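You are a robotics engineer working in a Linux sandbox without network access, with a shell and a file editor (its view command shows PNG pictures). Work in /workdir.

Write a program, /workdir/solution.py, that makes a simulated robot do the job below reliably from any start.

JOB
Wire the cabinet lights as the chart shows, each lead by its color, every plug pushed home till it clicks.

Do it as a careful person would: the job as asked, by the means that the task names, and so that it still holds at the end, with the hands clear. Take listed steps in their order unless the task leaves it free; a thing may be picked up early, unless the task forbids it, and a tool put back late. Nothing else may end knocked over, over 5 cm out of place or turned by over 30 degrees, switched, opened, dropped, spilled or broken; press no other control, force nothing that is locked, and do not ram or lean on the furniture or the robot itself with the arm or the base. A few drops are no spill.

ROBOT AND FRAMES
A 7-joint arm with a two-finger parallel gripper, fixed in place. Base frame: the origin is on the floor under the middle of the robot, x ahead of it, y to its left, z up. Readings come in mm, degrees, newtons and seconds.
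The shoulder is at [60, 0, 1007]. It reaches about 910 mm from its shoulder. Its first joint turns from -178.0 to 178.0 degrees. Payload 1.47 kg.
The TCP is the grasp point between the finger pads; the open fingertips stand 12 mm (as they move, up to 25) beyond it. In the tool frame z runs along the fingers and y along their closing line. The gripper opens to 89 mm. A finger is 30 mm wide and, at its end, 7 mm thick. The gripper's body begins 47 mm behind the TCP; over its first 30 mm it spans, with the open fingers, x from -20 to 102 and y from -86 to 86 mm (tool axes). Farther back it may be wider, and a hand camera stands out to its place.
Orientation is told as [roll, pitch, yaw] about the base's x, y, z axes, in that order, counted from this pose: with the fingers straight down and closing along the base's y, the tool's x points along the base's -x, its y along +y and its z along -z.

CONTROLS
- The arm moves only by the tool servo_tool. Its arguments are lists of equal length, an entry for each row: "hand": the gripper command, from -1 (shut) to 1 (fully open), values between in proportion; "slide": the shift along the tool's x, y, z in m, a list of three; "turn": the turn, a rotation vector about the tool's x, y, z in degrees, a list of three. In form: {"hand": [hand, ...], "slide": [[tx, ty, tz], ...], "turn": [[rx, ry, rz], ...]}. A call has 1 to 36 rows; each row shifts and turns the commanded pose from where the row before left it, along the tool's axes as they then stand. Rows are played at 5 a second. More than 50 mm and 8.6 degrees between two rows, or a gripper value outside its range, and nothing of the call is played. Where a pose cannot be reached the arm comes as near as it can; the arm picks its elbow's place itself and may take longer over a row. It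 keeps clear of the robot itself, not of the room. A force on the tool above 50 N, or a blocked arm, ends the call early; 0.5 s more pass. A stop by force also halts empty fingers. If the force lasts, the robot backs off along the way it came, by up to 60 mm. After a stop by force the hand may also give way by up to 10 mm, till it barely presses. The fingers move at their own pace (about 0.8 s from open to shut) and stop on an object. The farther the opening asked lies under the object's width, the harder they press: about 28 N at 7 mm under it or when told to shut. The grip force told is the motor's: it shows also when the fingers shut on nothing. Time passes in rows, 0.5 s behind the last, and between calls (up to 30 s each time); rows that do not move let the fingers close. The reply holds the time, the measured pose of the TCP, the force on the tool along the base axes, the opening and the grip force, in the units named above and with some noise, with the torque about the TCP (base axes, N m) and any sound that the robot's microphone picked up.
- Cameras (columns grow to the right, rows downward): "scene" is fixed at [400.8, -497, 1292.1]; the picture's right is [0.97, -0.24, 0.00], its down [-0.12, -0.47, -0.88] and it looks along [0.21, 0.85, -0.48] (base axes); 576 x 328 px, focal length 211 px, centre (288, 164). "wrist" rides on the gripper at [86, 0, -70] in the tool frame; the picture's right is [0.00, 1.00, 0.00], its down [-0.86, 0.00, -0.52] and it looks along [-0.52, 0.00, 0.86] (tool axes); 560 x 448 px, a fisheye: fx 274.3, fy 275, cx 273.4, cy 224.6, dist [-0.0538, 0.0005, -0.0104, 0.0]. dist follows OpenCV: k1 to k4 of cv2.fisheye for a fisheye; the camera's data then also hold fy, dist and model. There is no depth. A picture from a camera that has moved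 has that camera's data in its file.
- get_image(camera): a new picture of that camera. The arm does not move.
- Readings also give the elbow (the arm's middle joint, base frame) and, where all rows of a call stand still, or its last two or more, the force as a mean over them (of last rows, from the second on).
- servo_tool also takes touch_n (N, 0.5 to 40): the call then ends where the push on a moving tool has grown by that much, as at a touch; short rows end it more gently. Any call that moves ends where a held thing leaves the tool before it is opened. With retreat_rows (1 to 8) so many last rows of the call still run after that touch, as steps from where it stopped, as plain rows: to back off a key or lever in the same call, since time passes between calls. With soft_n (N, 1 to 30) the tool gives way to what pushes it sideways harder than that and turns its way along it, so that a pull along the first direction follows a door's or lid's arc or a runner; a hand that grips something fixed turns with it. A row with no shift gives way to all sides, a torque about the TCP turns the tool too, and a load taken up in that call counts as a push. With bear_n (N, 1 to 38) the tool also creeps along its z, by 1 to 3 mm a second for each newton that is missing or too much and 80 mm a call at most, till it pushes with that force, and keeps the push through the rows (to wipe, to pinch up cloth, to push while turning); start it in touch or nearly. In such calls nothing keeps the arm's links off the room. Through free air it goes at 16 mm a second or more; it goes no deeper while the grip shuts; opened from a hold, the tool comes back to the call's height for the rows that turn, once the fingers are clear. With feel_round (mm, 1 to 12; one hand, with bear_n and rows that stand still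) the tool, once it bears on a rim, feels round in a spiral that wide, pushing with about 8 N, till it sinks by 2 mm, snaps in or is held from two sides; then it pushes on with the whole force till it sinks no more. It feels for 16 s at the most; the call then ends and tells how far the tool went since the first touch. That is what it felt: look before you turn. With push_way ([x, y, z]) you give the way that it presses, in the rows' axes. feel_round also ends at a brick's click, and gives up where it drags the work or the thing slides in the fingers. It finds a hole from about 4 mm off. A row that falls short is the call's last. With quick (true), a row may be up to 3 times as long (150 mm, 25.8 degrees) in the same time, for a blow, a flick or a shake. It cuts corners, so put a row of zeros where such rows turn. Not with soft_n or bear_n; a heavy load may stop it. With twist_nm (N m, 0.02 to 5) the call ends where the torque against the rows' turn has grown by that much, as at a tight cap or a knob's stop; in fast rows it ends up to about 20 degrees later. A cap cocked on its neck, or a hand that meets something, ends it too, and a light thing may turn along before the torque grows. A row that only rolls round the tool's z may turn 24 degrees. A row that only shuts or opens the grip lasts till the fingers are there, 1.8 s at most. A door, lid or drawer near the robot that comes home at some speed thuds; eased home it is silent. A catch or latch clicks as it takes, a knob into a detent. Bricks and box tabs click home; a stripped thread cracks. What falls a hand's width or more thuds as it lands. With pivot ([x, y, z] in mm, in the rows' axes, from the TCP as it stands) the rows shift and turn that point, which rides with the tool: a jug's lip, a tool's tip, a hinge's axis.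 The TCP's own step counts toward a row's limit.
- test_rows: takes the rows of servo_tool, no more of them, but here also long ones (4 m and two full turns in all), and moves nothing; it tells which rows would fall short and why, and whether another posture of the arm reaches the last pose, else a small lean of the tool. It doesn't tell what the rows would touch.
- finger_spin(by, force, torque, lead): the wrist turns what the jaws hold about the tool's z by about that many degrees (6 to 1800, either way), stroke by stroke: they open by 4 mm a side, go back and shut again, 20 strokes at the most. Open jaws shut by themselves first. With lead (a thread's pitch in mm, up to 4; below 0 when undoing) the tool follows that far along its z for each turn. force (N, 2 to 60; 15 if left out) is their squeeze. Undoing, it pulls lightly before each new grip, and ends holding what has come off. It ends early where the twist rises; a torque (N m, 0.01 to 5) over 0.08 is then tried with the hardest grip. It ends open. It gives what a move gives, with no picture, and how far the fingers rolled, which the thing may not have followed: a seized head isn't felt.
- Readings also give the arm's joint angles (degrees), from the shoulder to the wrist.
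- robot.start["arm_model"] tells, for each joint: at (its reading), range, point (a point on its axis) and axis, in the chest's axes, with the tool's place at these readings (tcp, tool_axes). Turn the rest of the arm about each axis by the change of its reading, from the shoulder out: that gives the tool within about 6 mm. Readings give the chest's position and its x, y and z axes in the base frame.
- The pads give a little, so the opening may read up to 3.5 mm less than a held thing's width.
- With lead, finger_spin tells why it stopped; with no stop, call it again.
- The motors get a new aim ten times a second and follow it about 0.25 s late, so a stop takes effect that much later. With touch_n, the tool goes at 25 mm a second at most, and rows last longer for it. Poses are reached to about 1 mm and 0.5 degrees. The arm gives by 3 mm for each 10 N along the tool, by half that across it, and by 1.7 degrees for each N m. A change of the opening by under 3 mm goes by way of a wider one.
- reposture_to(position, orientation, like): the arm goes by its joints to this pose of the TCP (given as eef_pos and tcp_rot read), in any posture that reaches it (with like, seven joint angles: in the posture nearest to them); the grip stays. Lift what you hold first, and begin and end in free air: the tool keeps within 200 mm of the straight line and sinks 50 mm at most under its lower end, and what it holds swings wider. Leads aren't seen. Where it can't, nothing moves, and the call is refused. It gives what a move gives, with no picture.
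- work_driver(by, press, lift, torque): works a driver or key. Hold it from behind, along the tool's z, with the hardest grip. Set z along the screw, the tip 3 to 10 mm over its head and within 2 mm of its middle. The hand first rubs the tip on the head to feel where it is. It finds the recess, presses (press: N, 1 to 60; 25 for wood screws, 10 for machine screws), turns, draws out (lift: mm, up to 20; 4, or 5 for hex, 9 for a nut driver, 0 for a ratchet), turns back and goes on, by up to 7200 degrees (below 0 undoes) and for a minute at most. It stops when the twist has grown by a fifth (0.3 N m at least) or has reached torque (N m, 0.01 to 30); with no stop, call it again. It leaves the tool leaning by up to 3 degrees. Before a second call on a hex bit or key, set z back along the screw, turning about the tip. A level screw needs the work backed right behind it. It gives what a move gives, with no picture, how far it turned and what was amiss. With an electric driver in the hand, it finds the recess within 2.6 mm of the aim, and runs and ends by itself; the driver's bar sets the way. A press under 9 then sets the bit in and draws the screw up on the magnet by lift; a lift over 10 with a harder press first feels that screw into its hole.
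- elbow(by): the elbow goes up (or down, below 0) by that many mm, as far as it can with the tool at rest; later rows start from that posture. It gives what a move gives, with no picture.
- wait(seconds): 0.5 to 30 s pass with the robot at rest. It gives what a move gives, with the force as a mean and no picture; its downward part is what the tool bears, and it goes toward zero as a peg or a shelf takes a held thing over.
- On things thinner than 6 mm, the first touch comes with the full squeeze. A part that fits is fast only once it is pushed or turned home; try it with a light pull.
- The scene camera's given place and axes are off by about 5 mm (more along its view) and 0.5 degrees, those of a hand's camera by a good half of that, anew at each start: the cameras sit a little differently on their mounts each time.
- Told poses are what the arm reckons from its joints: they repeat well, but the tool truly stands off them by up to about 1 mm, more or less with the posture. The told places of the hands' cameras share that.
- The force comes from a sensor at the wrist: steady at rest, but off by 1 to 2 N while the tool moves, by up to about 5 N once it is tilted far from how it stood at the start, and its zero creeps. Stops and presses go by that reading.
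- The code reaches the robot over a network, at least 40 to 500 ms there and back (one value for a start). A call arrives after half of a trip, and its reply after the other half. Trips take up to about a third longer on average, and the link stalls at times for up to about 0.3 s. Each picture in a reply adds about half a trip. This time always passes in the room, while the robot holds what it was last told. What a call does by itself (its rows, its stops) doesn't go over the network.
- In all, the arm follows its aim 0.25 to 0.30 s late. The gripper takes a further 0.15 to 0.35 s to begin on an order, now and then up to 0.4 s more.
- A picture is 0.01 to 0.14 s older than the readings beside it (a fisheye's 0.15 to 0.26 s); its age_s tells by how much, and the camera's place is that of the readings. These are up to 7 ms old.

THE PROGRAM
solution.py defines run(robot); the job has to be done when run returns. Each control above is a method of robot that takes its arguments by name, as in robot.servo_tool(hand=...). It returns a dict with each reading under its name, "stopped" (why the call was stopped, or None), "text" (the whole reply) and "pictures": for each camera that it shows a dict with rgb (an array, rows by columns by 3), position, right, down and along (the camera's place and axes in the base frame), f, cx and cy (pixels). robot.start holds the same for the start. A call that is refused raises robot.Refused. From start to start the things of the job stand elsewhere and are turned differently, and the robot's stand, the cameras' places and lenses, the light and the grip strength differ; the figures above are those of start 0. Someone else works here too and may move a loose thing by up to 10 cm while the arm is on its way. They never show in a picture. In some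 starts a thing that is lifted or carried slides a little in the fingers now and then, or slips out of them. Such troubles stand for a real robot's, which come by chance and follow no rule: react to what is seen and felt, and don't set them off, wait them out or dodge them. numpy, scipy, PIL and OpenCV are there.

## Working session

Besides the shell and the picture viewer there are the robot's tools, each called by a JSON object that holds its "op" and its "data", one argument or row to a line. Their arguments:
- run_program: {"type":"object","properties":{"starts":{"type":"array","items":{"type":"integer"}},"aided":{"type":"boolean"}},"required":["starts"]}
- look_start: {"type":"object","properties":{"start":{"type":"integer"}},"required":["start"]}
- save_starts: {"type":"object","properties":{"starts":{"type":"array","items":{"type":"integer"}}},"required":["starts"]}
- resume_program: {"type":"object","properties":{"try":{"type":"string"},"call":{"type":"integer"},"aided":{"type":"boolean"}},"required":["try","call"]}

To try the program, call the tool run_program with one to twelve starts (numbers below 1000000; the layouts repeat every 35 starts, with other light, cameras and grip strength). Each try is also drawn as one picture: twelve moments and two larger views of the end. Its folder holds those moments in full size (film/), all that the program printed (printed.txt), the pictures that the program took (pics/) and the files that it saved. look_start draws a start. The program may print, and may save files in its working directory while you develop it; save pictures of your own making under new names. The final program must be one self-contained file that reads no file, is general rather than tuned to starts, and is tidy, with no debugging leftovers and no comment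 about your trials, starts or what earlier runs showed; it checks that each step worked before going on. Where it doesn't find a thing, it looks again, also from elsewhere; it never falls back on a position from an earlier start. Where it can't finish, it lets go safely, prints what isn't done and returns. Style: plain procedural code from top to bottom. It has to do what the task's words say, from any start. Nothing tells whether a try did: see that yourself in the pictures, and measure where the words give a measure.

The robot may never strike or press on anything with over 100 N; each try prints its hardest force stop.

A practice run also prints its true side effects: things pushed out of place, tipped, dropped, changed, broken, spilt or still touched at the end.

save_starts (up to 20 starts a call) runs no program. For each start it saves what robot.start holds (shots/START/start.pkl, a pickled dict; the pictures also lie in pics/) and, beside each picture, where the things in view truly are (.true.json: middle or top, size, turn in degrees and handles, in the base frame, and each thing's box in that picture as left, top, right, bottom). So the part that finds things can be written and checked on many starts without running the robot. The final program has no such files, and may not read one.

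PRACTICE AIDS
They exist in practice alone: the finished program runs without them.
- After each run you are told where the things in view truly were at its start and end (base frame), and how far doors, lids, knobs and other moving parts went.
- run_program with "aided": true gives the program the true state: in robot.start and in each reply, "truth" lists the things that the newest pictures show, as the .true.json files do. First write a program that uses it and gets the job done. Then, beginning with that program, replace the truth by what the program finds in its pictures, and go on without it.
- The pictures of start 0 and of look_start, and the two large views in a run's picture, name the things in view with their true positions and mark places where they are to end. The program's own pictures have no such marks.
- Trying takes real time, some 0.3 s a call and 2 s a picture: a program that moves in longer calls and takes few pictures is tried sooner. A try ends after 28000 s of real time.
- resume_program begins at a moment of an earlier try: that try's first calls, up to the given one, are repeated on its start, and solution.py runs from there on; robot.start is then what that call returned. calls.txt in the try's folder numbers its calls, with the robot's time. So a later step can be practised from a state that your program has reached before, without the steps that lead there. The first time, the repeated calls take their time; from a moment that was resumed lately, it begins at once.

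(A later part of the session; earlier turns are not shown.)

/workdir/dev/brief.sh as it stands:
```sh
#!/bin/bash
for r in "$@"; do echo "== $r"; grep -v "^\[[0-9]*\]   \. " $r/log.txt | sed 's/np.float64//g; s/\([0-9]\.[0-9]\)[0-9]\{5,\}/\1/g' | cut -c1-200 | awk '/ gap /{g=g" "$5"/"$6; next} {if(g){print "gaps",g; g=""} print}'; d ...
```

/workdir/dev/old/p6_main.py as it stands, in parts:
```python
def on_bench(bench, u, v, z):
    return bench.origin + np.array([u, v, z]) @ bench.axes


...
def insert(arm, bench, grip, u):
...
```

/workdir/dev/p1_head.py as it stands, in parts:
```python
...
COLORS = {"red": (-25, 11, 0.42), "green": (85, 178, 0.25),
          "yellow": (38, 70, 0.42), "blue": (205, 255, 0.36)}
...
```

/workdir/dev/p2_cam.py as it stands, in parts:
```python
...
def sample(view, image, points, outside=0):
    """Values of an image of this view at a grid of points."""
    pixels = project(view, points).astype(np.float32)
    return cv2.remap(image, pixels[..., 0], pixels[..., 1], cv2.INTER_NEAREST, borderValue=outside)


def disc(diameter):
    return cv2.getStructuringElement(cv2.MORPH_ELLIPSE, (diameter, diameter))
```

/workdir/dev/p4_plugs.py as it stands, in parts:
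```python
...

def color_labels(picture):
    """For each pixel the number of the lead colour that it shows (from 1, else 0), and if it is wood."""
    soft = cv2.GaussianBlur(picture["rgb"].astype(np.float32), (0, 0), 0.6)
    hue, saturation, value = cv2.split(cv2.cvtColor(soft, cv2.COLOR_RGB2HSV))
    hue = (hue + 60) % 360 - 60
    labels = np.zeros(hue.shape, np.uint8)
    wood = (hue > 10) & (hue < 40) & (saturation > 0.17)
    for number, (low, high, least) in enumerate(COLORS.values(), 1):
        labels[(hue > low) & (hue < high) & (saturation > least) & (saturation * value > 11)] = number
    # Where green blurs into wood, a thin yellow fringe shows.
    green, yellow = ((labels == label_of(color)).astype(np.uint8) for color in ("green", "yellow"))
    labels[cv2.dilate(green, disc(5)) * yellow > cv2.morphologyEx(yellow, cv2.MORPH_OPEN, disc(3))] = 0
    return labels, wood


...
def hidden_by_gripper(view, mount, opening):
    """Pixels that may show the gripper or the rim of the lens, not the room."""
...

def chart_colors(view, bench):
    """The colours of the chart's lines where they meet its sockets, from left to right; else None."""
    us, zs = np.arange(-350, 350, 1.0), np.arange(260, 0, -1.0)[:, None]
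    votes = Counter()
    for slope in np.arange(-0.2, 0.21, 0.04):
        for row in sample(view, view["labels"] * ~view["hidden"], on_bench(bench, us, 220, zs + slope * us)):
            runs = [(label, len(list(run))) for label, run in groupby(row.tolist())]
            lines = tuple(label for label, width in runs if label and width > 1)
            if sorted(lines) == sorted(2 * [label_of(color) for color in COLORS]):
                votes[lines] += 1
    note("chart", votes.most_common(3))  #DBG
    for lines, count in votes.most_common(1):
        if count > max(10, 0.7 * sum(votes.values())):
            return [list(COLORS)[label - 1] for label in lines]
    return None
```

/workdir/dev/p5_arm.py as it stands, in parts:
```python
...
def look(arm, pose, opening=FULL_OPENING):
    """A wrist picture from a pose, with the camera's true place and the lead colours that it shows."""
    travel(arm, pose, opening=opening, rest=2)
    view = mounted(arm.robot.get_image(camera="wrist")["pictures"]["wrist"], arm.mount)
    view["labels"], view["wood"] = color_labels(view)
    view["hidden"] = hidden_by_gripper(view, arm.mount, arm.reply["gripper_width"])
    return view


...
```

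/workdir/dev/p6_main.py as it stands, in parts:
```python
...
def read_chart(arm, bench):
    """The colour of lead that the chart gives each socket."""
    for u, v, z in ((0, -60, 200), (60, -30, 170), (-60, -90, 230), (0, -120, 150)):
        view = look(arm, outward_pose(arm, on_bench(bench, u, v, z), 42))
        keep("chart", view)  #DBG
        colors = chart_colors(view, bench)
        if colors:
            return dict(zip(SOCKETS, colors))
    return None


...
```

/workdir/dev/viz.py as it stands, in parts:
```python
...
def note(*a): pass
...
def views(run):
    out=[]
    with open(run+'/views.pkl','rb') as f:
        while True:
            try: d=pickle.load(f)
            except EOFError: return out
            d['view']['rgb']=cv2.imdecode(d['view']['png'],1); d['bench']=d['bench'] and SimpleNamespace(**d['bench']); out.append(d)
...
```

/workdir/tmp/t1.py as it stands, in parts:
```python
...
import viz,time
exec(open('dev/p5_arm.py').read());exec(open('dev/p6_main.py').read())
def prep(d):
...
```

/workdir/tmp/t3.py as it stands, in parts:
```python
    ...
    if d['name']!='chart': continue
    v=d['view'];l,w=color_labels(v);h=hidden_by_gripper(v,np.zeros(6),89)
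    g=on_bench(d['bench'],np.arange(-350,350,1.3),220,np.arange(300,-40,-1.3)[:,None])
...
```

View /workdir/tmp/show.png

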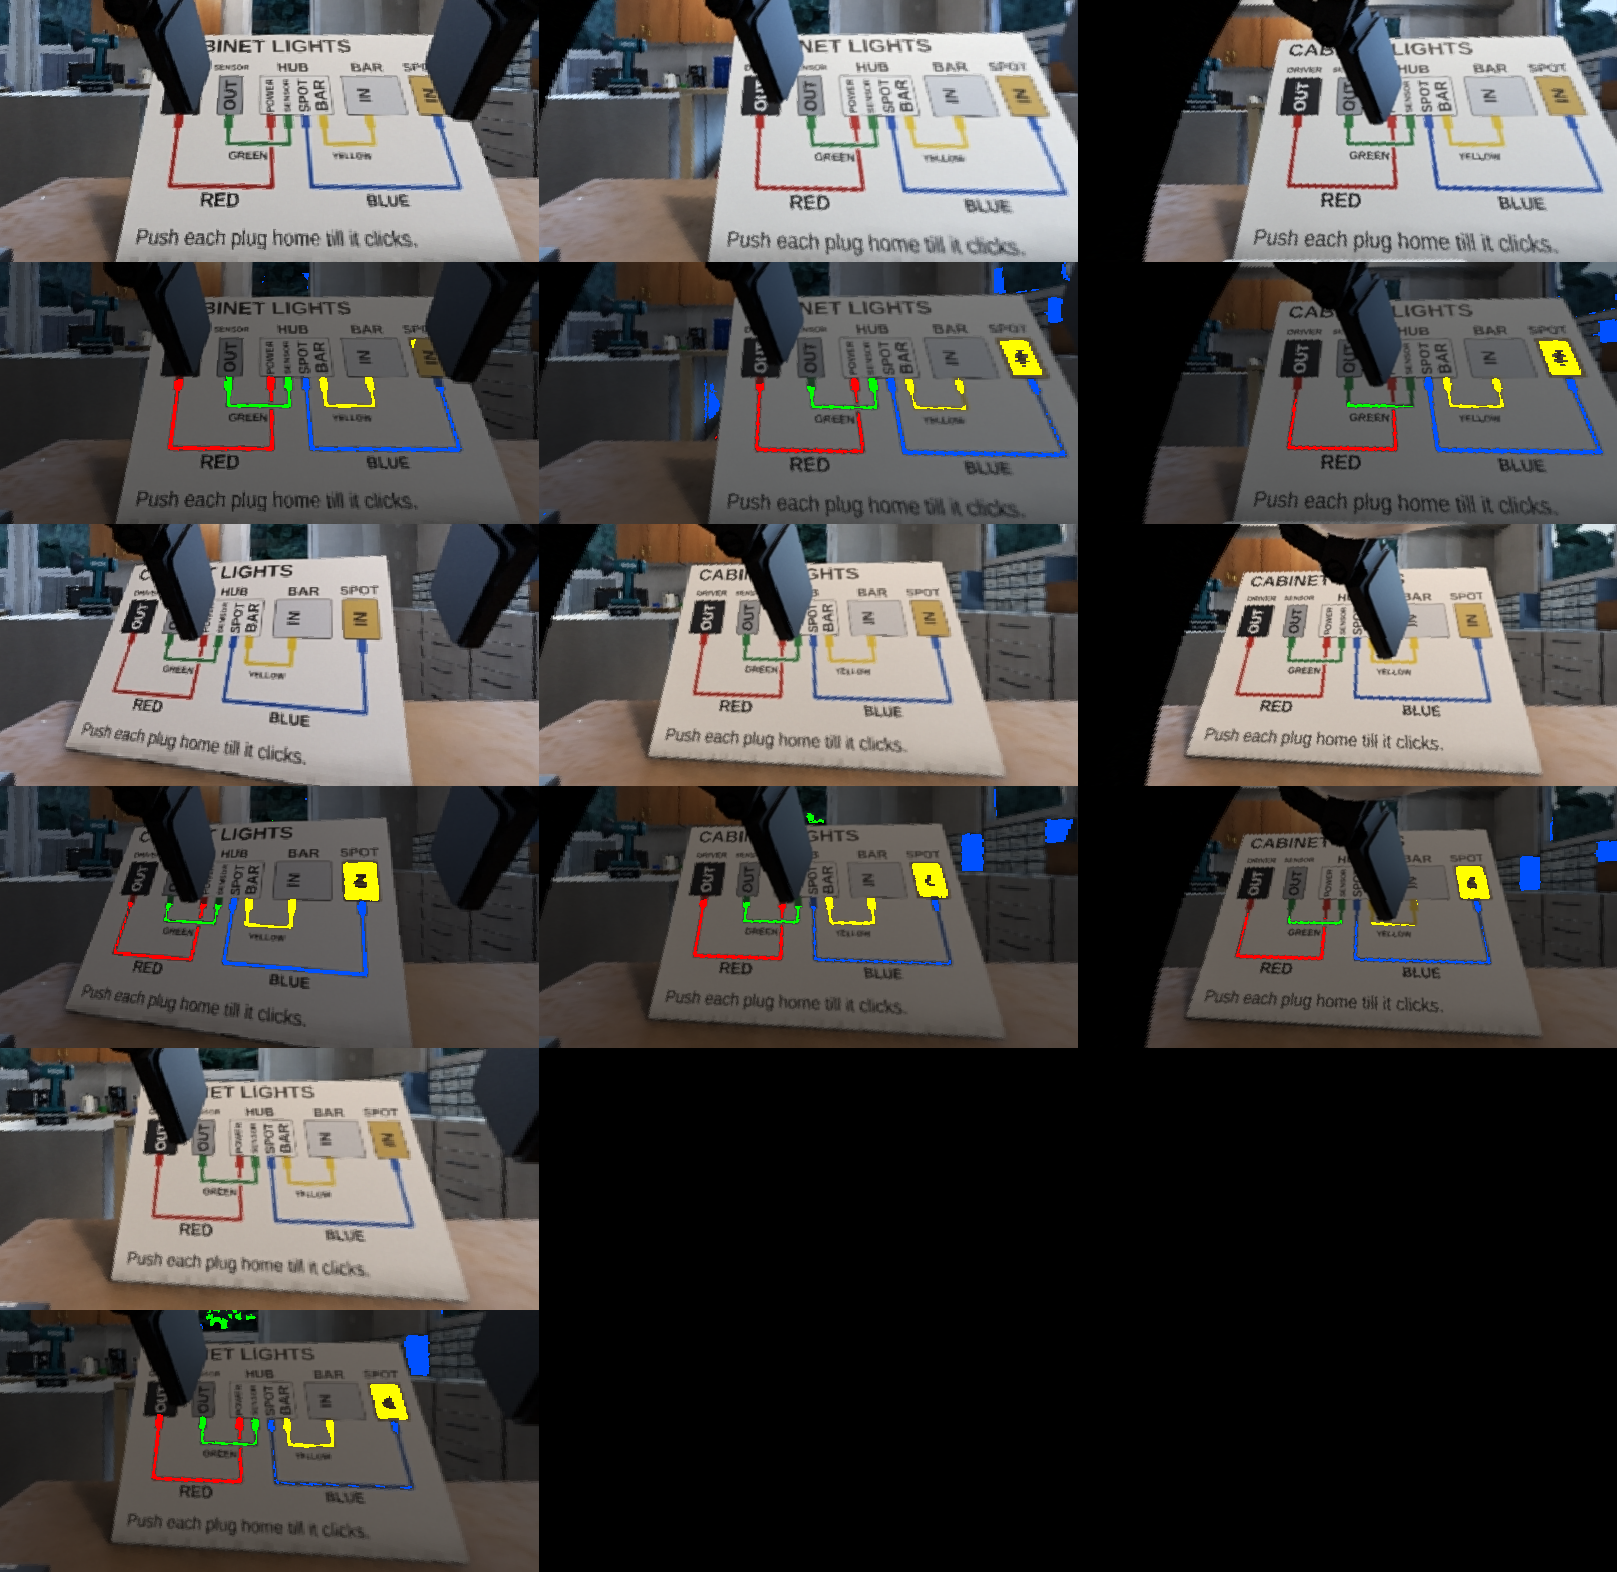

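```bash
cd /workdir && python3 - <<'E'
s=open('dev/p4_plugs.py').read()
s=s.replace('''def color_labels(picture):''','''def color_labels(rgb, paleness=1.0):''')
s=s.replace('''picture["rgb"].astype(np.float32), (0, 0), 0.6)''','''rgb.astype(np.float32), (0, 0), 0.6)''')
s=s.replace("(saturation > least) &","(saturation > least / paleness) &")
a=s.index("def chart_colors")
s=s[:a]+'''def chart_colors(view, bench):
    """The colours of the chart's lines where they meet its sockets, from left to right; else None."""
    us, zs = np.arange(-400.0, 400.0), np.arange(260.0)[:, None]
    pixels = sample(view, view["rgb"], on_bench(bench, us, 220, zs)).reshape(-1, 3)
    white = np.median(pixels[pixels.min(axis=1) >= np.percentile(pixels.min(axis=1), 75)], axis=0)
    balanced = view["rgb"] * (220 / np.maximum(white, 1))
    sheet = cv2.morphologyEx((balanced.min(axis=2) > 150).astype(np.uint8), cv2.MORPH_CLOSE, disc(15))
    labels = color_labels(balanced, paleness=1.7)[0] * sheet * ~view["hidden"]
    votes = Counter()
    for slope in np.arange(-0.24, 0.25, 0.03):
        for row in sample(view, labels, on_bench(bench, us, 220, zs + slope * us)):
            runs = [(label, len(list(run))) for label, run in groupby(row.tolist()) if label]
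            lines = tuple(label for label, _ in runs)
            if sorted(lines) == sorted(2 * list(map(label_of, COLORS))) and all(n < 20 for _, n in runs):
                votes[lines] += 1
    note("chart", votes.most_common(3))  #DBG
    for lines, count in votes.most_common(1):
        if count > max(10, 0.8 * sum(votes.values())):
            return [list(COLORS)[label - 1] for label in lines]
    return None


'''
open('dev/p4_plugs.py','w').write(s)
s=open('dev/p5_arm.py').read()
s=s.replace("color_labels(view)",'color_labels(view["rgb"])')
open('dev/p5_arm.py','w').write(s)
s=open('dev/p6_main.py').read()
s=s.replace("((0, -60, 200), (60, -30, 170), (-60, -90, 230), (0, -120, 150))","((0, 0, 260), (-90, -20, 240), (90, -20, 270), (0, -100, 240))").replace("z), 42))","z), 40))")
open('dev/p6_main.py','w').write(s)
E
sed -i "s/color_labels(v)/color_labels(v['rgb'])/" tmp/t[123].py
cat > tmp/t4.py <<'E'
import sys;sys.path.insert(0,'dev')
from viz import *
import viz,time
viz.note=print
for r in sys.argv[1:]:
  for d in views(r):
    if d['name']!='chart': continue
    v=d['view'];v['hidden']=hidden_by_gripper(v,np.zeros(6),89);t=time.time();chart_colors(v,d['bench'])
print(time.time()-t)
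E
python3 tmp/t4.py runs/010_start*; dev/brief.sh runs/010_start4 | sed -n '/bar IN 1\|bar IN -1/,$p'; python3 dev/viz.py s runs/010_start4
```

```text
chart [((1, 2, 1, 2, 4, 3, 3, 4), 94)]
chart [((1, 2, 1, 2, 4, 3, 3, 4), 96), ((1, 1, 2, 2, 4, 3, 3, 4), 1)]
chart [((1, 1, 2, 2, 4, 3, 3, 4), 2)]
chart [((1, 2, 1, 2, 4, 3, 3, 4), 93), ((1, 2, 1, 2, 4, 4, 3, 3), 1)]
chart [((1, 2, 1, 2, 4, 3, 3, 4), 90)]
chart []
chart [((1, 2, 1, 2, 4, 3, 3, 4), 153)]
0.39410400390625
[112] job yellow bar IN -1 {-1: (27.9), 1: (-54.3)} True
[114] plug yellow [ 173.4 -103.1    8.4] 21.19 -2.06 0.88 lean 3
[122] depth [-0.8 -0.2  0.1] True
[131] survey b(242,-136,21,0.85) b(119,-179,23,0.84) y(51,-150,20,0.85)
[131] jobs hub BAR:1.0 hub SPOT:5.4 spot IN:4.5
[133] job yellow hub BAR -1 {-1: (19.1), 1: (-43.8)} True
[135] plug yellow [  50.3 -150.9    7.6] 20.41 -3.66 0.89 lean 3
[143] depth [-0.5  0.1  0.1] True
[152] survey b(242,-136,21,0.85) b(102,-158,19,0.85)
[152] jobs hub SPOT:1.9 spot IN:0.5
[154] job blue spot IN -1 {-1: (38.7), 1: (-59.5)} True
[156] plug blue [ 242.  -135.1    5.9] 19.06 -3.31 0.89 lean 9
[164] depth [-0.8  1.1  0.6] True
[173] survey b(103,-158,22,0.85)
[173] jobs hub SPOT:1.5
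[175] PULL FREE blue 52.0 [ 128.9 -202.4    3. ] [ 166.3 -238.5    3. ] 46.03
[190] survey b(129,-203,65,0.85)
[190] jobs hub SPOT:0.5
[192] job blue hub SPOT -1 {-1: (15.5), 1: (-15.5)} True
[194] plug blue [ 128.1 -202.8    8.1] 64.34 -4.45 0.87 lean 3
[202] depth [-0.5  0.8  0.3] True
gaps  -1.75/0.85 -0.75/0.88 0.0/0.85 -0.5/0.86 -0.5/0.85 -0.25/0.86 -0.25/0.86 -0.75/0.89
[227] survey
```

View /workdir/tmp/show.png

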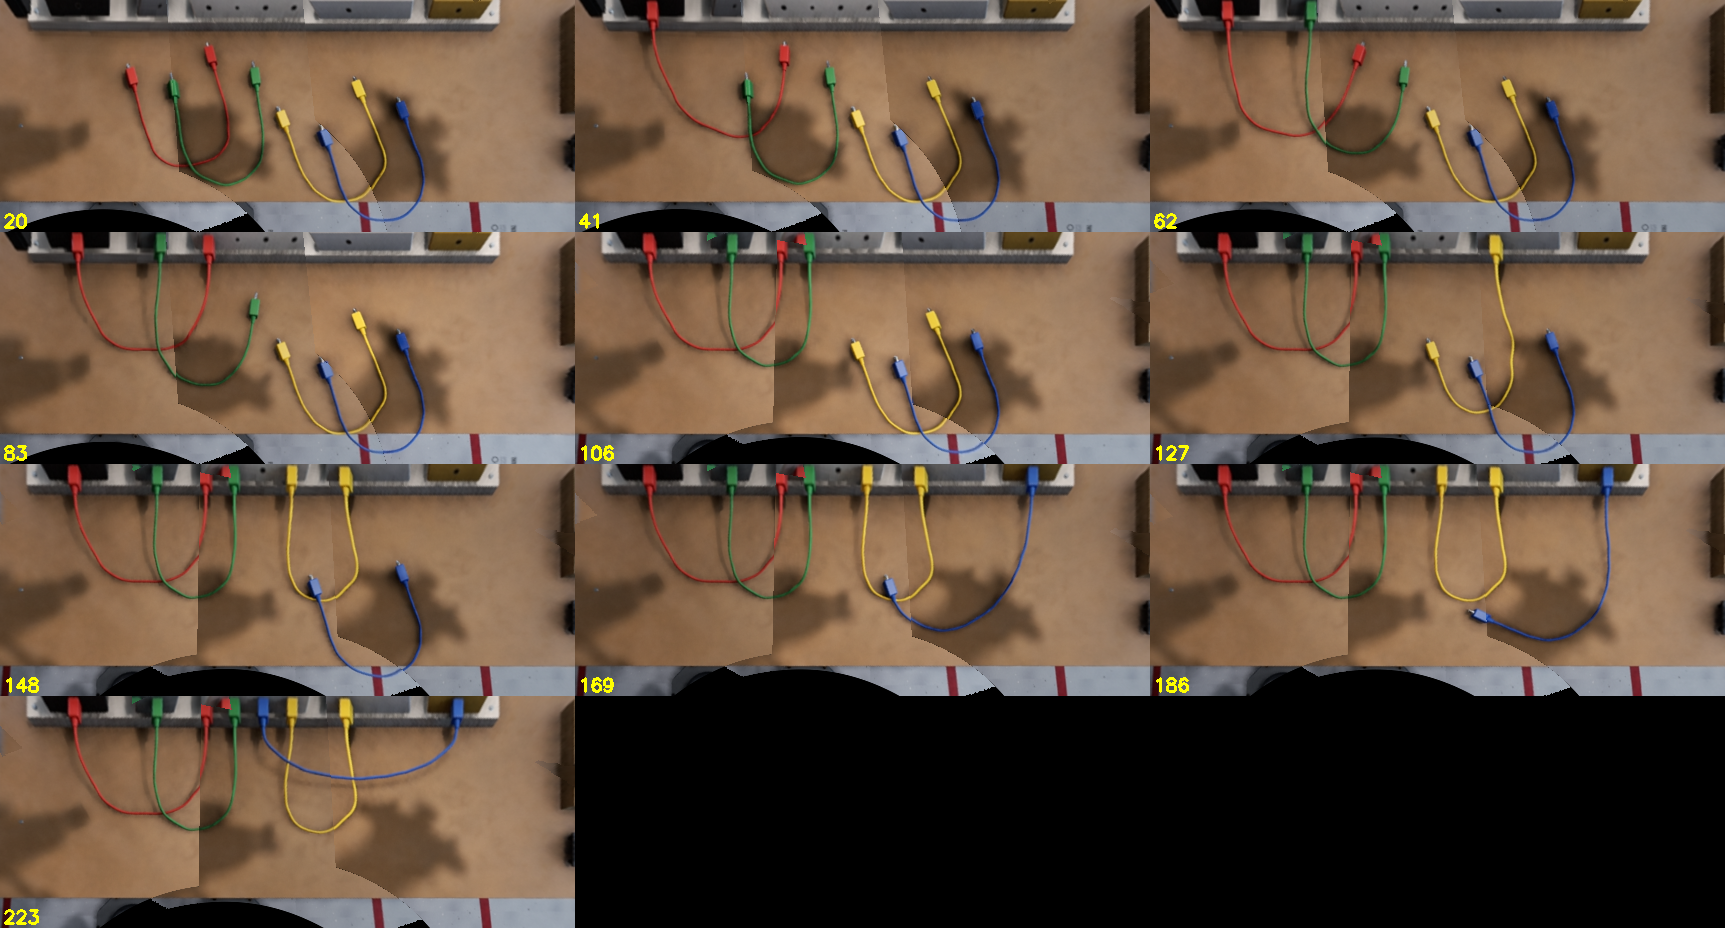

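```bash
cd /workdir && cat build.sh && wc -l dev/*.py && cat dev/p1_head.py dev/p2_cam.py dev/p3_strip.py
```

```text
#!/bin/bash
# build.sh [final] [main file]
cd /workdir
M=${2:-dev/p6_main.py}
if [ "$1" = final ]; then cat dev/p[1-5]_*.py $M | grep -v '#DBG' > solution.py
else cat dev/p[1-5]_*.py $M dev/dbg.py > solution.py; fi
python3 -m py_compile solution.py && wc -l solution.py
   26 dev/cam.py
    4 dev/data.py
   38 dev/dbg.py
   18 dev/e1.py
   41 dev/e2.py
   16 dev/e3.py
   19 dev/e4.py
   23 dev/e5.py
   27 dev/kin.py
   41 dev/lib0.py
   49 dev/p1_head.py
   42 dev/p2_cam.py
  104 dev/p3_strip.py
  208 dev/p4_plugs.py
  125 dev/p5_arm.py
  316 dev/p6_main.py
   50 dev/viz.py
 1147 total
"""Wire the cabinet lights: plug each coloured lead into the sockets that the chart gives it.

Lengths are in mm, angles in degrees.  The bench frame has its origin on the bench top, under
the middle of the hub's front face: u runs along the row of sockets, v into them, z up.
"""
from collections import Counter
from itertools import combinations, groupby
from types import SimpleNamespace

import cv2
import numpy as np
from scipy.optimize import least_squares
from scipy.spatial.transform import Rotation

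# The strip of devices: its sockets from left to right, each with its place along u.
SOCKETS = {"driver OUT": -270.0, "sensor OUT": -155.0, "hub POWER": -60.0, "hub SENSOR": -20.0,
           "hub SPOT": 20.0, "hub BAR": 60.0, "bar IN": 165.0, "spot IN": 320.0}
SOCKET_HEIGHT = 36.0

# The free part of the bench top: from its left end to the next work, from its front edge to the strip.
BENCH_LEFT, BENCH_RIGHT, BENCH_EDGE, BOARD_EDGE = -410.0, 490.0, -290.0, -10.0

# The leads: hue range and least saturation of each colour, and the length of its plugs' pins.
COLORS = {"red": (-25, 11, 0.42), "green": (85, 178, 0.25),
          "yellow": (38, 70, 0.42), "blue": (205, 255, 0.36)}
PIN = {"red": 10.0, "green": 14.0, "yellow": 10.0, "blue": 10.0}
PLUG_WIDTH = 14.0
PLUG_LENGTH = 26.0
LEAD_LENGTH = 410.0

# The hand, in tool axes: the camera's told place, and the rear edges of the fully open fingertips.
CAMERA_IN_TOOL = {"position": np.array([86.2, 0.0, -70.3]), "right": [0.0, 1.0, 0.0],
                  "down": [-0.8561, 0.0, -0.5168], "along": [-0.5168, 0.0, 0.8561]}
FINGERTIPS = np.array([[14.55, -48.85, 10.9], [14.55, 48.85, 10.9]])
FULL_OPENING = 89.0
PICK_OPENING = 22.0
FINGER_REACH = 25.2
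FINGER_HALF_WIDTH = 15.0

# The arm: the wrist lies behind the TCP and inward of the tool's axis.
SHOULDER = np.array([60.0, 0.0, 1007.0])
WRIST_BEHIND, WRIST_INWARD, WRIST_REACH = 247.0, 76.0, 636.0
LEAST_WRIST_MARGIN = -22.0
CARRY_HEIGHT = 65.0

UP = np.array([0.0, 0.0, 1.0])
FINGERS_DOWN = np.diag([-1.0, 1.0, -1.0])


# ---------------------------------------------------------------- the wrist camera

def mounted(picture, mount):
    """The picture with its camera put where it truly sits (mount: shift and tilt, camera axes)."""
    axes = np.array([picture["right"], picture["down"], picture["along"]]).T
    tilt = Rotation.from_rotvec(mount[3:], degrees=True).as_matrix()
    return dict(picture, eye=picture["position"] + axes @ mount[:3], axes=axes @ tilt)


def lens_stretch(view, angle):
    return 1 + sum(k * angle ** (2 * i + 2) for i, k in enumerate(view["dist"]))


def project(view, points):
    """Pixels at which points of the base frame show; far outside where they don't."""
    local = (points - view["eye"]) @ view["axes"]
    radius = np.maximum(np.hypot(local[..., 0], local[..., 1]), 1e-9)
    angle = np.arctan2(radius, local[..., 2])
    scale = np.where(angle < 1.25, angle * lens_stretch(view, angle), 9.0) / radius
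    return local[..., :2] * scale[..., None] * [view["f"], view["fy"]] + [view["cx"], view["cy"]]


def rays(view, pixels):
    """Unit lines of sight through pixels, in the base frame."""
    flat = (np.asarray(pixels, float) - [view["cx"], view["cy"]]) / [view["f"], view["fy"]]
    radius = np.maximum(np.linalg.norm(flat, axis=-1, keepdims=True), 1e-9)
    angle = radius
    for _ in range(6):
        angle = radius / lens_stretch(view, angle)
    return np.concatenate([flat / radius * np.sin(angle), np.cos(angle)], -1) @ view["axes"].T


def sample(view, image, points, outside=0):
    """Values of an image of this view at a grid of points."""
    pixels = project(view, points).astype(np.float32)
    return cv2.remap(image, pixels[..., 0], pixels[..., 1], cv2.INTER_NEAREST, borderValue=outside)


def disc(diameter):
    return cv2.getStructuringElement(cv2.MORPH_ELLIPSE, (diameter, diameter))


# ---------------------------------------------------------------- finding the strip

def fingertip_pixels(pictures):
    """Where the two open fingertips show: they alone stay dark in every picture."""
    zoom = 4
    bright = np.sort([p["rgb"].max(axis=2) for p in pictures], axis=0)[-2].astype(np.float32)
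    found = []
    for corner in ([105, 230], [340, 230]):
        patch = bright[corner[1]:corner[1] + 100, corner[0]:corner[0] + 105]
        patch = cv2.resize(patch, None, fx=zoom, fy=zoom, interpolation=cv2.INTER_CUBIC)
        dark = (patch < 0.5 * np.median(patch)).astype(np.uint8)
        _, parts, stats, _ = cv2.connectedComponentsWithStats(
            cv2.morphologyEx(dark, cv2.MORPH_OPEN, disc(3 * zoom)))
        finger = parts == 1 + np.argmax(stats[1:, cv2.CC_STAT_AREA])
        top = np.argmax(finger.sum(axis=1) > 6 * zoom)
        column = np.nonzero(finger[top + 3 * zoom:top + 18 * zoom])[1].mean()
        found.append((np.array([column + 0.5, top]) / zoom - 0.5) + corner)
    return np.array(found)


def dark_spots(picture, most=120):
    """Pixels of the clearest small, round, dark spots."""
    gray = picture["rgb"].max(axis=2).astype(np.float32)
    score = np.zeros_like(gray)
    for sigma in (1.2, 1.8, 2.7):
        soft = cv2.GaussianBlur(gray, (0, 0), sigma)
        xx, yy, xy = (cv2.Sobel(soft, -1, dx, dy, scale=0.25) for dx, dy in ((2, 0), (0, 2), (1, 1)))
        weakest_bend = (xx + yy) / 2 - np.hypot((xx - yy) / 2, xy)
        score = np.maximum(score, weakest_bend * sigma ** 2 / (cv2.GaussianBlur(gray, (0, 0), 5) + 25))
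    score = cv2.GaussianBlur(score, (0, 0), 0.8)
    peaks = (score == cv2.dilate(score, disc(7))) & (score > 0.025)
    rows, columns = np.nonzero(peaks[1:-1, 1:-1])
    spots = []
    for k in np.argsort(-score[rows + 1, columns + 1])[:most]:
        near = score[rows[k]:rows[k] + 3, columns[k]:columns[k] + 3]
        fine = [(c - a) / (2 * (2 * b - a - c) + 1e-9) for a, b, c in (near[1], near[:, 1])]
        spots.append([columns[k] + 1 + fine[0], rows[k] + 1 + fine[1]])
    return np.array(spots).reshape(-1, 2)


def bench_axes(heading):
    c, s = np.cos(np.radians(heading)), np.sin(np.radians(heading))
    return np.array([[s, -c, 0.0], [c, s, 0.0], UP])


def on_bench(bench, u, v, z):
    """Points of the base frame from their places in the bench frame."""
    return bench.origin + np.stack(np.broadcast_arrays(u, v, z), axis=-1) @ bench.axes


def in_bench(bench, points):
    return (points - bench.origin) @ bench.axes.T


def socket_points(strip):
    """The sockets' mouths in the base frame; strip holds the bench frame's origin and heading."""
    local = np.array([[u, 0.0, SOCKET_HEIGHT] for u in SOCKETS.values()])
    return strip[:3] + local @ bench_axes(strip[3])


def match_sockets(view, strip, tolerance):
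    """Pairs of socket number and the dark spot at its place in this view."""
    gaps = np.linalg.norm(project(view, socket_points(strip))[:, None] - view["spots"], axis=2)
    return [(k, view["spots"][gap.argmin()]) for k, gap in enumerate(gaps)
            if gap.size and gap.min() < tolerance]


def guess_strips(view):
    """Strip poses for which this view shows the hub's four sockets, the best supported first."""
    sight = rays(view, view["spots"])
    sight = sight[sight[:, 2] < -0.2]
    flat = sight / -sight[:, 2:]
    guesses = []
    for a, b in combinations(flat, 2):
        if np.cross(b - a, a)[2] < 0:
            a, b = b, a
        drop = (SOCKETS["hub BAR"] - SOCKETS["hub POWER"]) / np.linalg.norm(b - a)
        if 80 < drop < 400:
            origin = view["eye"] + drop * (a + b) / 2 - SOCKET_HEIGHT * UP
            strip = np.append(origin, np.degrees(np.arctan2(b[0] - a[0], a[1] - b[1])))
            if {2, 3, 4, 5} <= {k for k, _ in match_sockets(view, strip, 1.5)}:
                guesses.append((len(match_sockets(view, strip, 4.0)), strip))
    return [strip for _, strip in sorted(guesses, key=lambda guess: -guess[0])]


def fit_strip(pictures, strip, mount):
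    """Fit the bench frame and the camera's mount to sockets and fingertips; also count the sockets seen."""
    in_tool, tips = dict(pictures[0], **CAMERA_IN_TOOL), fingertip_pixels(pictures)
    for tolerance in (6.0, 3.0, 1.8):
        matches = [match_sockets(mounted(p, mount), strip, tolerance) for p in pictures]

        def errors(x):
            points = socket_points(x[:4])
            seen = [project(mounted(p, x[4:]), points)[k] - spot
                    for p, pairs in zip(pictures, matches) for k, spot in pairs]
            fingers = 2 * (project(mounted(in_tool, x[4:]), FINGERTIPS) - tips)
            return np.concatenate(seen + [fingers.ravel(), x[4:7] / 6, x[7:] / 0.6])

        x = least_squares(errors, np.concatenate([strip, mount]), loss="soft_l1").x
        strip, mount = x[:4], x[4:]
    bench = SimpleNamespace(origin=strip[:3], heading=strip[3], axes=bench_axes(strip[3]))
    return bench, mount, len({k for pairs in matches for k, _ in pairs})
```

```bash
cd /workdir && cat dev/p4_plugs.py dev/p5_arm.py
```

```text
# ---------------------------------------------------------------- finding plugs

def color_labels(rgb, paleness=1.0):
    """For each pixel the number of the lead colour that it shows (from 1, else 0), and if it is wood."""
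    soft = cv2.GaussianBlur(rgb.astype(np.float32), (0, 0), 0.6)
    hue, saturation, value = cv2.split(cv2.cvtColor(soft, cv2.COLOR_RGB2HSV))
    hue = (hue + 60) % 360 - 60
    labels = np.zeros(hue.shape, np.uint8)
    wood = (hue > 10) & (hue < 40) & (saturation > 0.17)
    for number, (low, high, least) in enumerate(COLORS.values(), 1):
        labels[(hue > low) & (hue < high) & (saturation > least / paleness) & (saturation * value > 11)] = number
    # Where green blurs into wood, a thin yellow fringe shows.
    green, yellow = ((labels == label_of(color)).astype(np.uint8) for color in ("green", "yellow"))
    labels[cv2.dilate(green, disc(5)) * yellow > cv2.morphologyEx(yellow, cv2.MORPH_OPEN, disc(3))] = 0
    return labels, wood


def label_of(color):
    return list(COLORS).index(color) + 1


def hidden_by_gripper(view, mount, opening):
    """Pixels that may show the gripper or the rim of the lens, not the room."""
    in_tool = mounted(dict(view, **CAMERA_IN_TOOL), mount)
    rows, columns = np.indices(view["rgb"].shape[:2])
    sight = rays(in_tool, np.stack([columns, rows], axis=-1))
    step = sight / np.maximum(-sight[..., :1], 1e-3)
    near, far = (in_tool["eye"] + step * (in_tool["eye"][0] - x) for x in (15, -15))
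    tip = 14 if opening > 80 else 26
    fingers = (near[..., 2] < tip) & (np.abs(far[..., 1]) > opening / 2 - 1)
    return fingers | (near[..., 2] < -30) | (sight @ in_tool["axes"][:, 2] < 0.5)


def plug_axes(heading, pitch=0.0):
    """Rows: along the plug toward its pin, to its left, and up."""
    return Rotation.from_euler("yz", [-pitch, heading], degrees=True).as_matrix().T


def box_gap(eye, sight, centre, axes, half):
    """By how much lines of sight miss a box; below 0 where they pass through it."""
    o, d = axes @ (eye - centre), sight @ axes.T
    return np.max([(np.abs(o[i] * d[:, j] - o[j] * d[:, i]) - half[i] * np.abs(d[:, j])
                    - half[j] * np.abs(d[:, i])) / (np.hypot(d[:, i], d[:, j]) + 1e-9)
                   for i, j in ((0, 1), (0, 2), (1, 2))], axis=0)


def plug_outline(patch, pose):
    """How far each pixel of a patch is covered by a plug at pose (x, y, z, heading, pitch)."""
    centre, axes = pose[:3], plug_axes(*pose[3:])
    body = np.array([PLUG_LENGTH, PLUG_WIDTH, PLUG_WIDTH]) / 2 - 1.2
    gap = np.min([box_gap(patch.eye, patch.sight, centre, axes, body) - 1.2,
                  box_gap(patch.eye, patch.sight, centre - 18 * axes[0], axes, [4, 1, 1]) - 2.0,
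                  box_gap(patch.eye, patch.sight, centre - 30 * axes[0], axes, [9, 1, 1]) - 1.0], axis=0)
    return 0.5 - 0.5 * np.tanh(gap / patch.pixel)


def plug_patch(view, color, centre):
    """The pixels round a point that can tell about a plug of this colour."""
    distance = np.linalg.norm(centre - view["eye"])
    middle = project(view, centre)
    rows, columns = np.indices(view["labels"].shape)
    near = np.hypot(columns - middle[0], rows - middle[1]) < 30 * view["f"] / distance
    own = view["labels"] == label_of(color)
    covered = cv2.dilate((view["labels"] * ~own).astype(np.uint8), disc(3)) > 0
    use = near & ~view["hidden"] & (own | ~covered)
    return SimpleNamespace(eye=view["eye"], sight=rays(view, np.stack([columns[use], rows[use]], -1)),
                           own=own[use].astype(float), wood=view["wood"][use], pixel=distance / view["f"])


def plug_match(patch, pose):
    """The share that a plug's outline and its colour have in common."""
    outline = plug_outline(patch, pose)
    return np.minimum(outline, patch.own).sum() / (np.maximum(outline, patch.own).sum() + 1e-9)


def fit_plug(views, color, centre):
    """Fit a plug's outline near a point; None if no plug of this colour shows there."""
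    patches = [plug_patch(view, color, centre) for view in views]
    if any(p.own.sum() * p.pixel ** 2 < 100 or p.wood.mean() < 0.15 for p in patches):
        return None

    def errors(pose, blur=1.0):
        misses = [plug_outline(SimpleNamespace(**dict(vars(p), pixel=p.pixel * blur)), pose) - p.own
                  for p in patches]
        stiffness = 0.6 if len(patches) > 1 else 6.0
        return np.concatenate(misses + [[stiffness * (pose[2] - centre[2]), 0.4 * stiffness * pose[4]]])

    starts = [np.append(centre, [heading, 0.0]) for heading in range(0, 360, 15)]
    first = min(starts, key=lambda pose: np.sum(errors(pose, 2.0) ** 2))
    fits = []
    for pose in (first, first + [0, 0, 0, 180, 0]):
        for blur in (2.5, 1.0):
            fit = least_squares(errors, pose, args=(blur,), x_scale=[1, 1, 1, 4, 4], max_nfev=12)
            pose = fit.x
        fits.append(fit)
    pose = min(fits, key=lambda fit: fit.cost).x
    match = min(plug_match(patch, pose) for patch in patches)
    if match < 0.5:
        return None
    return SimpleNamespace(color=color, centre=pose[:3], heading=pose[3], pitch=pose[4], match=match)


def on_free_bench(bench, point, border):
    u, v, _ = in_bench(bench, point)
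    return BENCH_LEFT + border < u < BENCH_RIGHT - border and BENCH_EDGE + border < v < BOARD_EDGE - border


def plugs_in_view(view, bench):
    """The plugs that this view shows lying on the bench."""
    cell = 1.5
    us = in_bench(bench, view["eye"])[0] + np.arange(-300, 300, cell)
    grid = on_bench(bench, us, np.arange(BENCH_EDGE, BOARD_EDGE, cell)[:, None], PLUG_WIDTH / 2)
    labels = sample(view, view["labels"] * ~view["hidden"], grid)
    plugs = []
    for color in COLORS:
        mask = cv2.morphologyEx((labels == label_of(color)).astype(np.uint8), cv2.MORPH_CLOSE, disc(3))
        blobs = cv2.morphologyEx(mask, cv2.MORPH_OPEN, disc(7))
        count, parts, stats, _ = cv2.connectedComponentsWithStats(cv2.dilate(blobs, disc(5)))
        for k in range(1, count):
            if stats[k, cv2.CC_STAT_AREA] * cell ** 2 < 2200:
                plugs.append(fit_plug([view], color, grid[parts == k].mean(axis=0)))
    return [plug for plug in plugs if plug and on_free_bench(bench, plug.centre, 5)]


def gap_at_socket(view, bench, color, u):
    """How far the plug in a socket stands off the device's face; None if none of this colour is in it."""
    home = on_bench(bench, u, -PLUG_LENGTH / 2, SOCKET_HEIGHT)
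    patch = plug_patch(view, color, home)
    gaps = np.arange(-3, PIN[color], 0.25)
    matches = [plug_match(patch, np.append(home - gap * bench.axes[1], [bench.heading, 0])) for gap in gaps]
    note("gap", color, u, gaps[np.argmax(matches)], max(matches))  #DBG
    return gaps[np.argmax(matches)] if max(matches) > 0.5 else None


# ---------------------------------------------------------------- cables and the chart

def labels_at(views, points):
    """The lead colours at a grid of points, each as the nearest view that has it in sight shows it."""
    labels = [sample(view, view["labels"], points) for view in views]
    distances = [np.linalg.norm(points - view["eye"], axis=-1) + 1000 * out_of_sight(view, points)
                 for view in views]
    return np.take_along_axis(np.array(labels), np.argmin(distances, axis=0)[None], axis=0)[0]


def out_of_sight(view, points):
    return sample(view, view["hidden"].astype(np.uint8), points, outside=1) > 0


def follow_cable(views, bench, plug):
    """Points on a plug's cable, from the plug on: how far along each is, its place, its heading."""
    step, turns = 6.0, np.arange(-40, 41, 5)
    point = np.append(plug.centre[:2], bench.origin[2] + 3) - 22 * plug_axes(plug.heading)[0]
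    heading, course = plug.heading, []
    for length in np.arange(22 + step, LEAD_LENGTH / 2, step):
        backward = -np.array([plug_axes(heading + turn)[0] for turn in turns])
        labels = labels_at(views, point + backward[:, None] * np.arange(2, 22, 2)[:, None])
        own = labels == label_of(plug.color)
        if not own.any():
            break
        best = np.argmax(own.sum(axis=1) + 0.5 * (~own & (labels > 0)).sum(axis=1) - np.abs(turns) / 30)
        point, heading = point + step * backward[best], heading + turns[best]
        course.append((length, point, heading))
    return course


def in_the_way(views, bench, color, centre, heading, lowest):
    """Whether the board, or a cable or plug above that height, is where the fingers would come down."""
    axes = plug_axes(heading)
    along, across, up = np.meshgrid(np.arange(-24, 15, 1.5), np.arange(-19.5, 20, 1.5), np.arange(lowest, 40, 2))
    foot = np.append(centre[:2], bench.origin[2])
    points = (foot + np.stack([along, across, up], axis=-1) @ axes).reshape(len(along), -1, 3)
    if in_bench(bench, points)[..., 1].max() > BOARD_EDGE + 2:
        return True
    filled, seen = np.ones(points.shape[:2], bool), 0
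    for view in views:
        labels = sample(view, cv2.dilate(view["labels"], disc(3)), points)
        sight = (points - view["eye"]).reshape(-1, 3)
        sight /= np.linalg.norm(sight, axis=1, keepdims=True)
        itself = box_gap(view["eye"], sight, foot + 7 * UP - 15 * axes[0], axes, [32, 11, 10]) < 0
        unseen = out_of_sight(view, points)
        filled &= unseen | (labels > 0) & ~(itself.reshape(labels.shape) & (labels == label_of(color)))
        seen = seen + ~unseen
    low = up.reshape(filled.shape) < PLUG_WIDTH
    return np.sum(filled & (seen + low > 1)) > 12


def chart_colors(view, bench):
    """The colours of the chart's lines where they meet its sockets, from left to right; else None."""
    us, zs = np.arange(-400.0, 400.0), np.arange(260.0)[:, None]
    pixels = sample(view, view["rgb"], on_bench(bench, us, 220, zs)).reshape(-1, 3)
    white = np.median(pixels[pixels.min(axis=1) >= np.percentile(pixels.min(axis=1), 75)], axis=0)
    balanced = view["rgb"] * (220 / np.maximum(white, 1))
    sheet = cv2.morphologyEx((balanced.min(axis=2) > 150).astype(np.uint8), cv2.MORPH_CLOSE, disc(15))
    labels = color_labels(balanced, paleness=1.7)[0] * sheet * ~view["hidden"]
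    votes = Counter()
    for slope in np.arange(-0.24, 0.25, 0.03):
        for row in sample(view, labels, on_bench(bench, us, 220, zs + slope * us)):
            runs = [(label, len(list(run))) for label, run in groupby(row.tolist()) if label]
            lines = tuple(label for label, _ in runs)
            if sorted(lines) == sorted(2 * list(map(label_of, COLORS))) and all(n < 20 for _, n in runs):
                votes[lines] += 1
    note("chart", votes.most_common(3))  #DBG
    for lines, count in votes.most_common(1):
        if count > max(10, 0.8 * sum(votes.values())):
            return [list(COLORS)[label - 1] for label in lines]
    return None


# ---------------------------------------------------------------- moving the arm

def wrap(angle):
    return (angle + 180) % 360 - 180


def tool_axes(heading, lean=0.0):
    """Fingers down with the camera behind them as seen along heading, the tips leaning forward."""
    return Rotation.from_euler("yz", [-lean, heading], degrees=True).as_matrix() @ FINGERS_DOWN


def measured_pose(reply):
    turn = Rotation.from_euler("xyz", reply["tcp_rot"], degrees=True).as_matrix()
    return np.array(reply["eef_pos"], float), turn @ FINGERS_DOWN


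def shifted(pose, shift):
    return pose[0] + shift, pose[1]


def rows_through(pose, goals, step):
    """Slides and turns that lead from a pose through the given ones, in straight lines."""
    slides, turns = [], []
    for goal in goals:
        shift = goal[0] - pose[0]
        turn = Rotation.from_matrix(pose[1].T @ goal[1]).as_rotvec(degrees=True)
        count = int(np.ceil(max(1, np.linalg.norm(shift) / step, np.linalg.norm(turn) / 8)))
        for k in range(count):
            axes = pose[1] @ Rotation.from_rotvec(turn * k / count, degrees=True).as_matrix()
            slides.append((axes.T @ shift / count / 1000).tolist())
            turns.append((turn / count).tolist())
        pose = goal
    return slides, turns


def move(arm, *goals, step=45.0, opening=None, rest=0, **options):
    """Go through poses (position, axes), then stand for rest rows; False if it ends on the way.

    Rows count from the commanded pose, arm.pose; the readings in free air keep it from drifting.
    """
    if opening is not None:
        arm.hand = 2 * opening / FULL_OPENING - 1
    slides, turns = rows_through(arm.pose, goals, step)
    slides, turns = slides + [[0, 0, 0]] * rest, turns + [[0, 0, 0]] * rest
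    for first in range(0, len(slides), 36):
        part = slice(first, first + 36)
        arm.reply = arm.robot.servo_tool(hand=[arm.hand] * len(slides[part]), slide=slides[part],
                                         turn=turns[part], **options)
        arm.clicked |= any(sound in str(arm.reply.get("heard")) for sound in ("click", "snap"))
        if arm.reply["stopped"] or "out of reach" in arm.reply["text"] or "bear_n" in options:
            arm.pose = measured_pose(arm.reply)
            return False
    arm.pose = goals[-1] if goals else arm.pose
    if np.linalg.norm(arm.reply["wrist_force"]) < 2:
        position, axes = measured_pose(arm.reply)
        arm.pose = (arm.pose[0] + position) / 2, Rotation.from_matrix([arm.pose[1], axes]).mean().as_matrix()
    return True


def lean_to_reach(position, heading):
    """The least forward lean with which the hand gets to a place; None if it is out of reach."""
    for lean in (3, 9, 15, 21):
        along = tool_axes(heading, lean)[:, 2]
        flange = position - WRIST_BEHIND * along - SHOULDER
        outward = flange - along * (flange @ along)
        if np.linalg.norm(flange - WRIST_INWARD * outward / np.linalg.norm(outward)) < WRIST_REACH:
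            return lean
    return None


def bearing(position):
    return np.degrees(np.arctan2(position[1] - SHOULDER[1], position[0] - SHOULDER[0]))


def wrist_side(arm):
    """The last joint can't pass its stop, which it meets where the hand heads straight outward.

    On side +1 the hand can head to the right of that, on side -1 to the left of it.
    """
    return 1 if arm.reply["joint angles"][6] < 0 else -1


def wrist_margin(position, heading, side):
    """How far the hand's heading lies on the good side of the stop; the elbow makes up a little."""
    return (side * (bearing(position) - heading) + 90) % 360 - 90


def outward_pose(arm, position, lean=0.0):
    heading = bearing(position) - 12 * wrist_side(arm)
    return position, tool_axes(heading, max(lean, lean_to_reach(position, heading) or 24))


def travel(arm, goal, **options):
    """Go to a pose in free air, turning the hand the way round that keeps the wrist off its stop."""
    side, ends = wrist_side(arm), (arm.pose, goal)
    margins = [wrist_margin(position, np.degrees(np.arctan2(-axes[0, 1], axes[1, 1])), side)
               for position, axes in ends]
    middle = (arm.pose[0] + goal[0]) / 2
    detour = [(middle, tool_axes(bearing(middle) - side * np.mean(margins)))] if np.ptp(margins) > 110 else []
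    return move(arm, *detour, goal, **options)


def change_wrist_side(arm, bench):
    """Wind the last joint round to the other side of its stop, with an empty hand, in free air."""
    side, heading = -wrist_side(arm), bearing(arm.pose[0])
    position = np.append((SHOULDER + 440 * plug_axes(heading)[0])[:2], bench.origin[2] + 190)
    travel(arm, outward_pose(arm, position))
    arm.reply = arm.robot.reposture_to(position=position.tolist(), orientation=[0, 0, heading - 20 * side],
                                       like=[heading, 5, 0, 105, 0, 60, -side * 160])
    arm.pose = measured_pose(arm.reply)


def look(arm, pose, opening=FULL_OPENING):
    """A wrist picture from a pose, with the camera's true place and the lead colours that it shows."""
    travel(arm, pose, opening=opening, rest=2)
    view = mounted(arm.robot.get_image(camera="wrist")["pictures"]["wrist"], arm.mount)
    view["labels"], view["wood"] = color_labels(view["rgb"])
    view["hidden"] = hidden_by_gripper(view, arm.mount, arm.reply["gripper_width"])
    return view


def look_down_on(arm, point, opening=FULL_OPENING):
    return look(arm, outward_pose(arm, point + 25 * plug_axes(bearing(point))[0] + 100 * UP), opening)
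```

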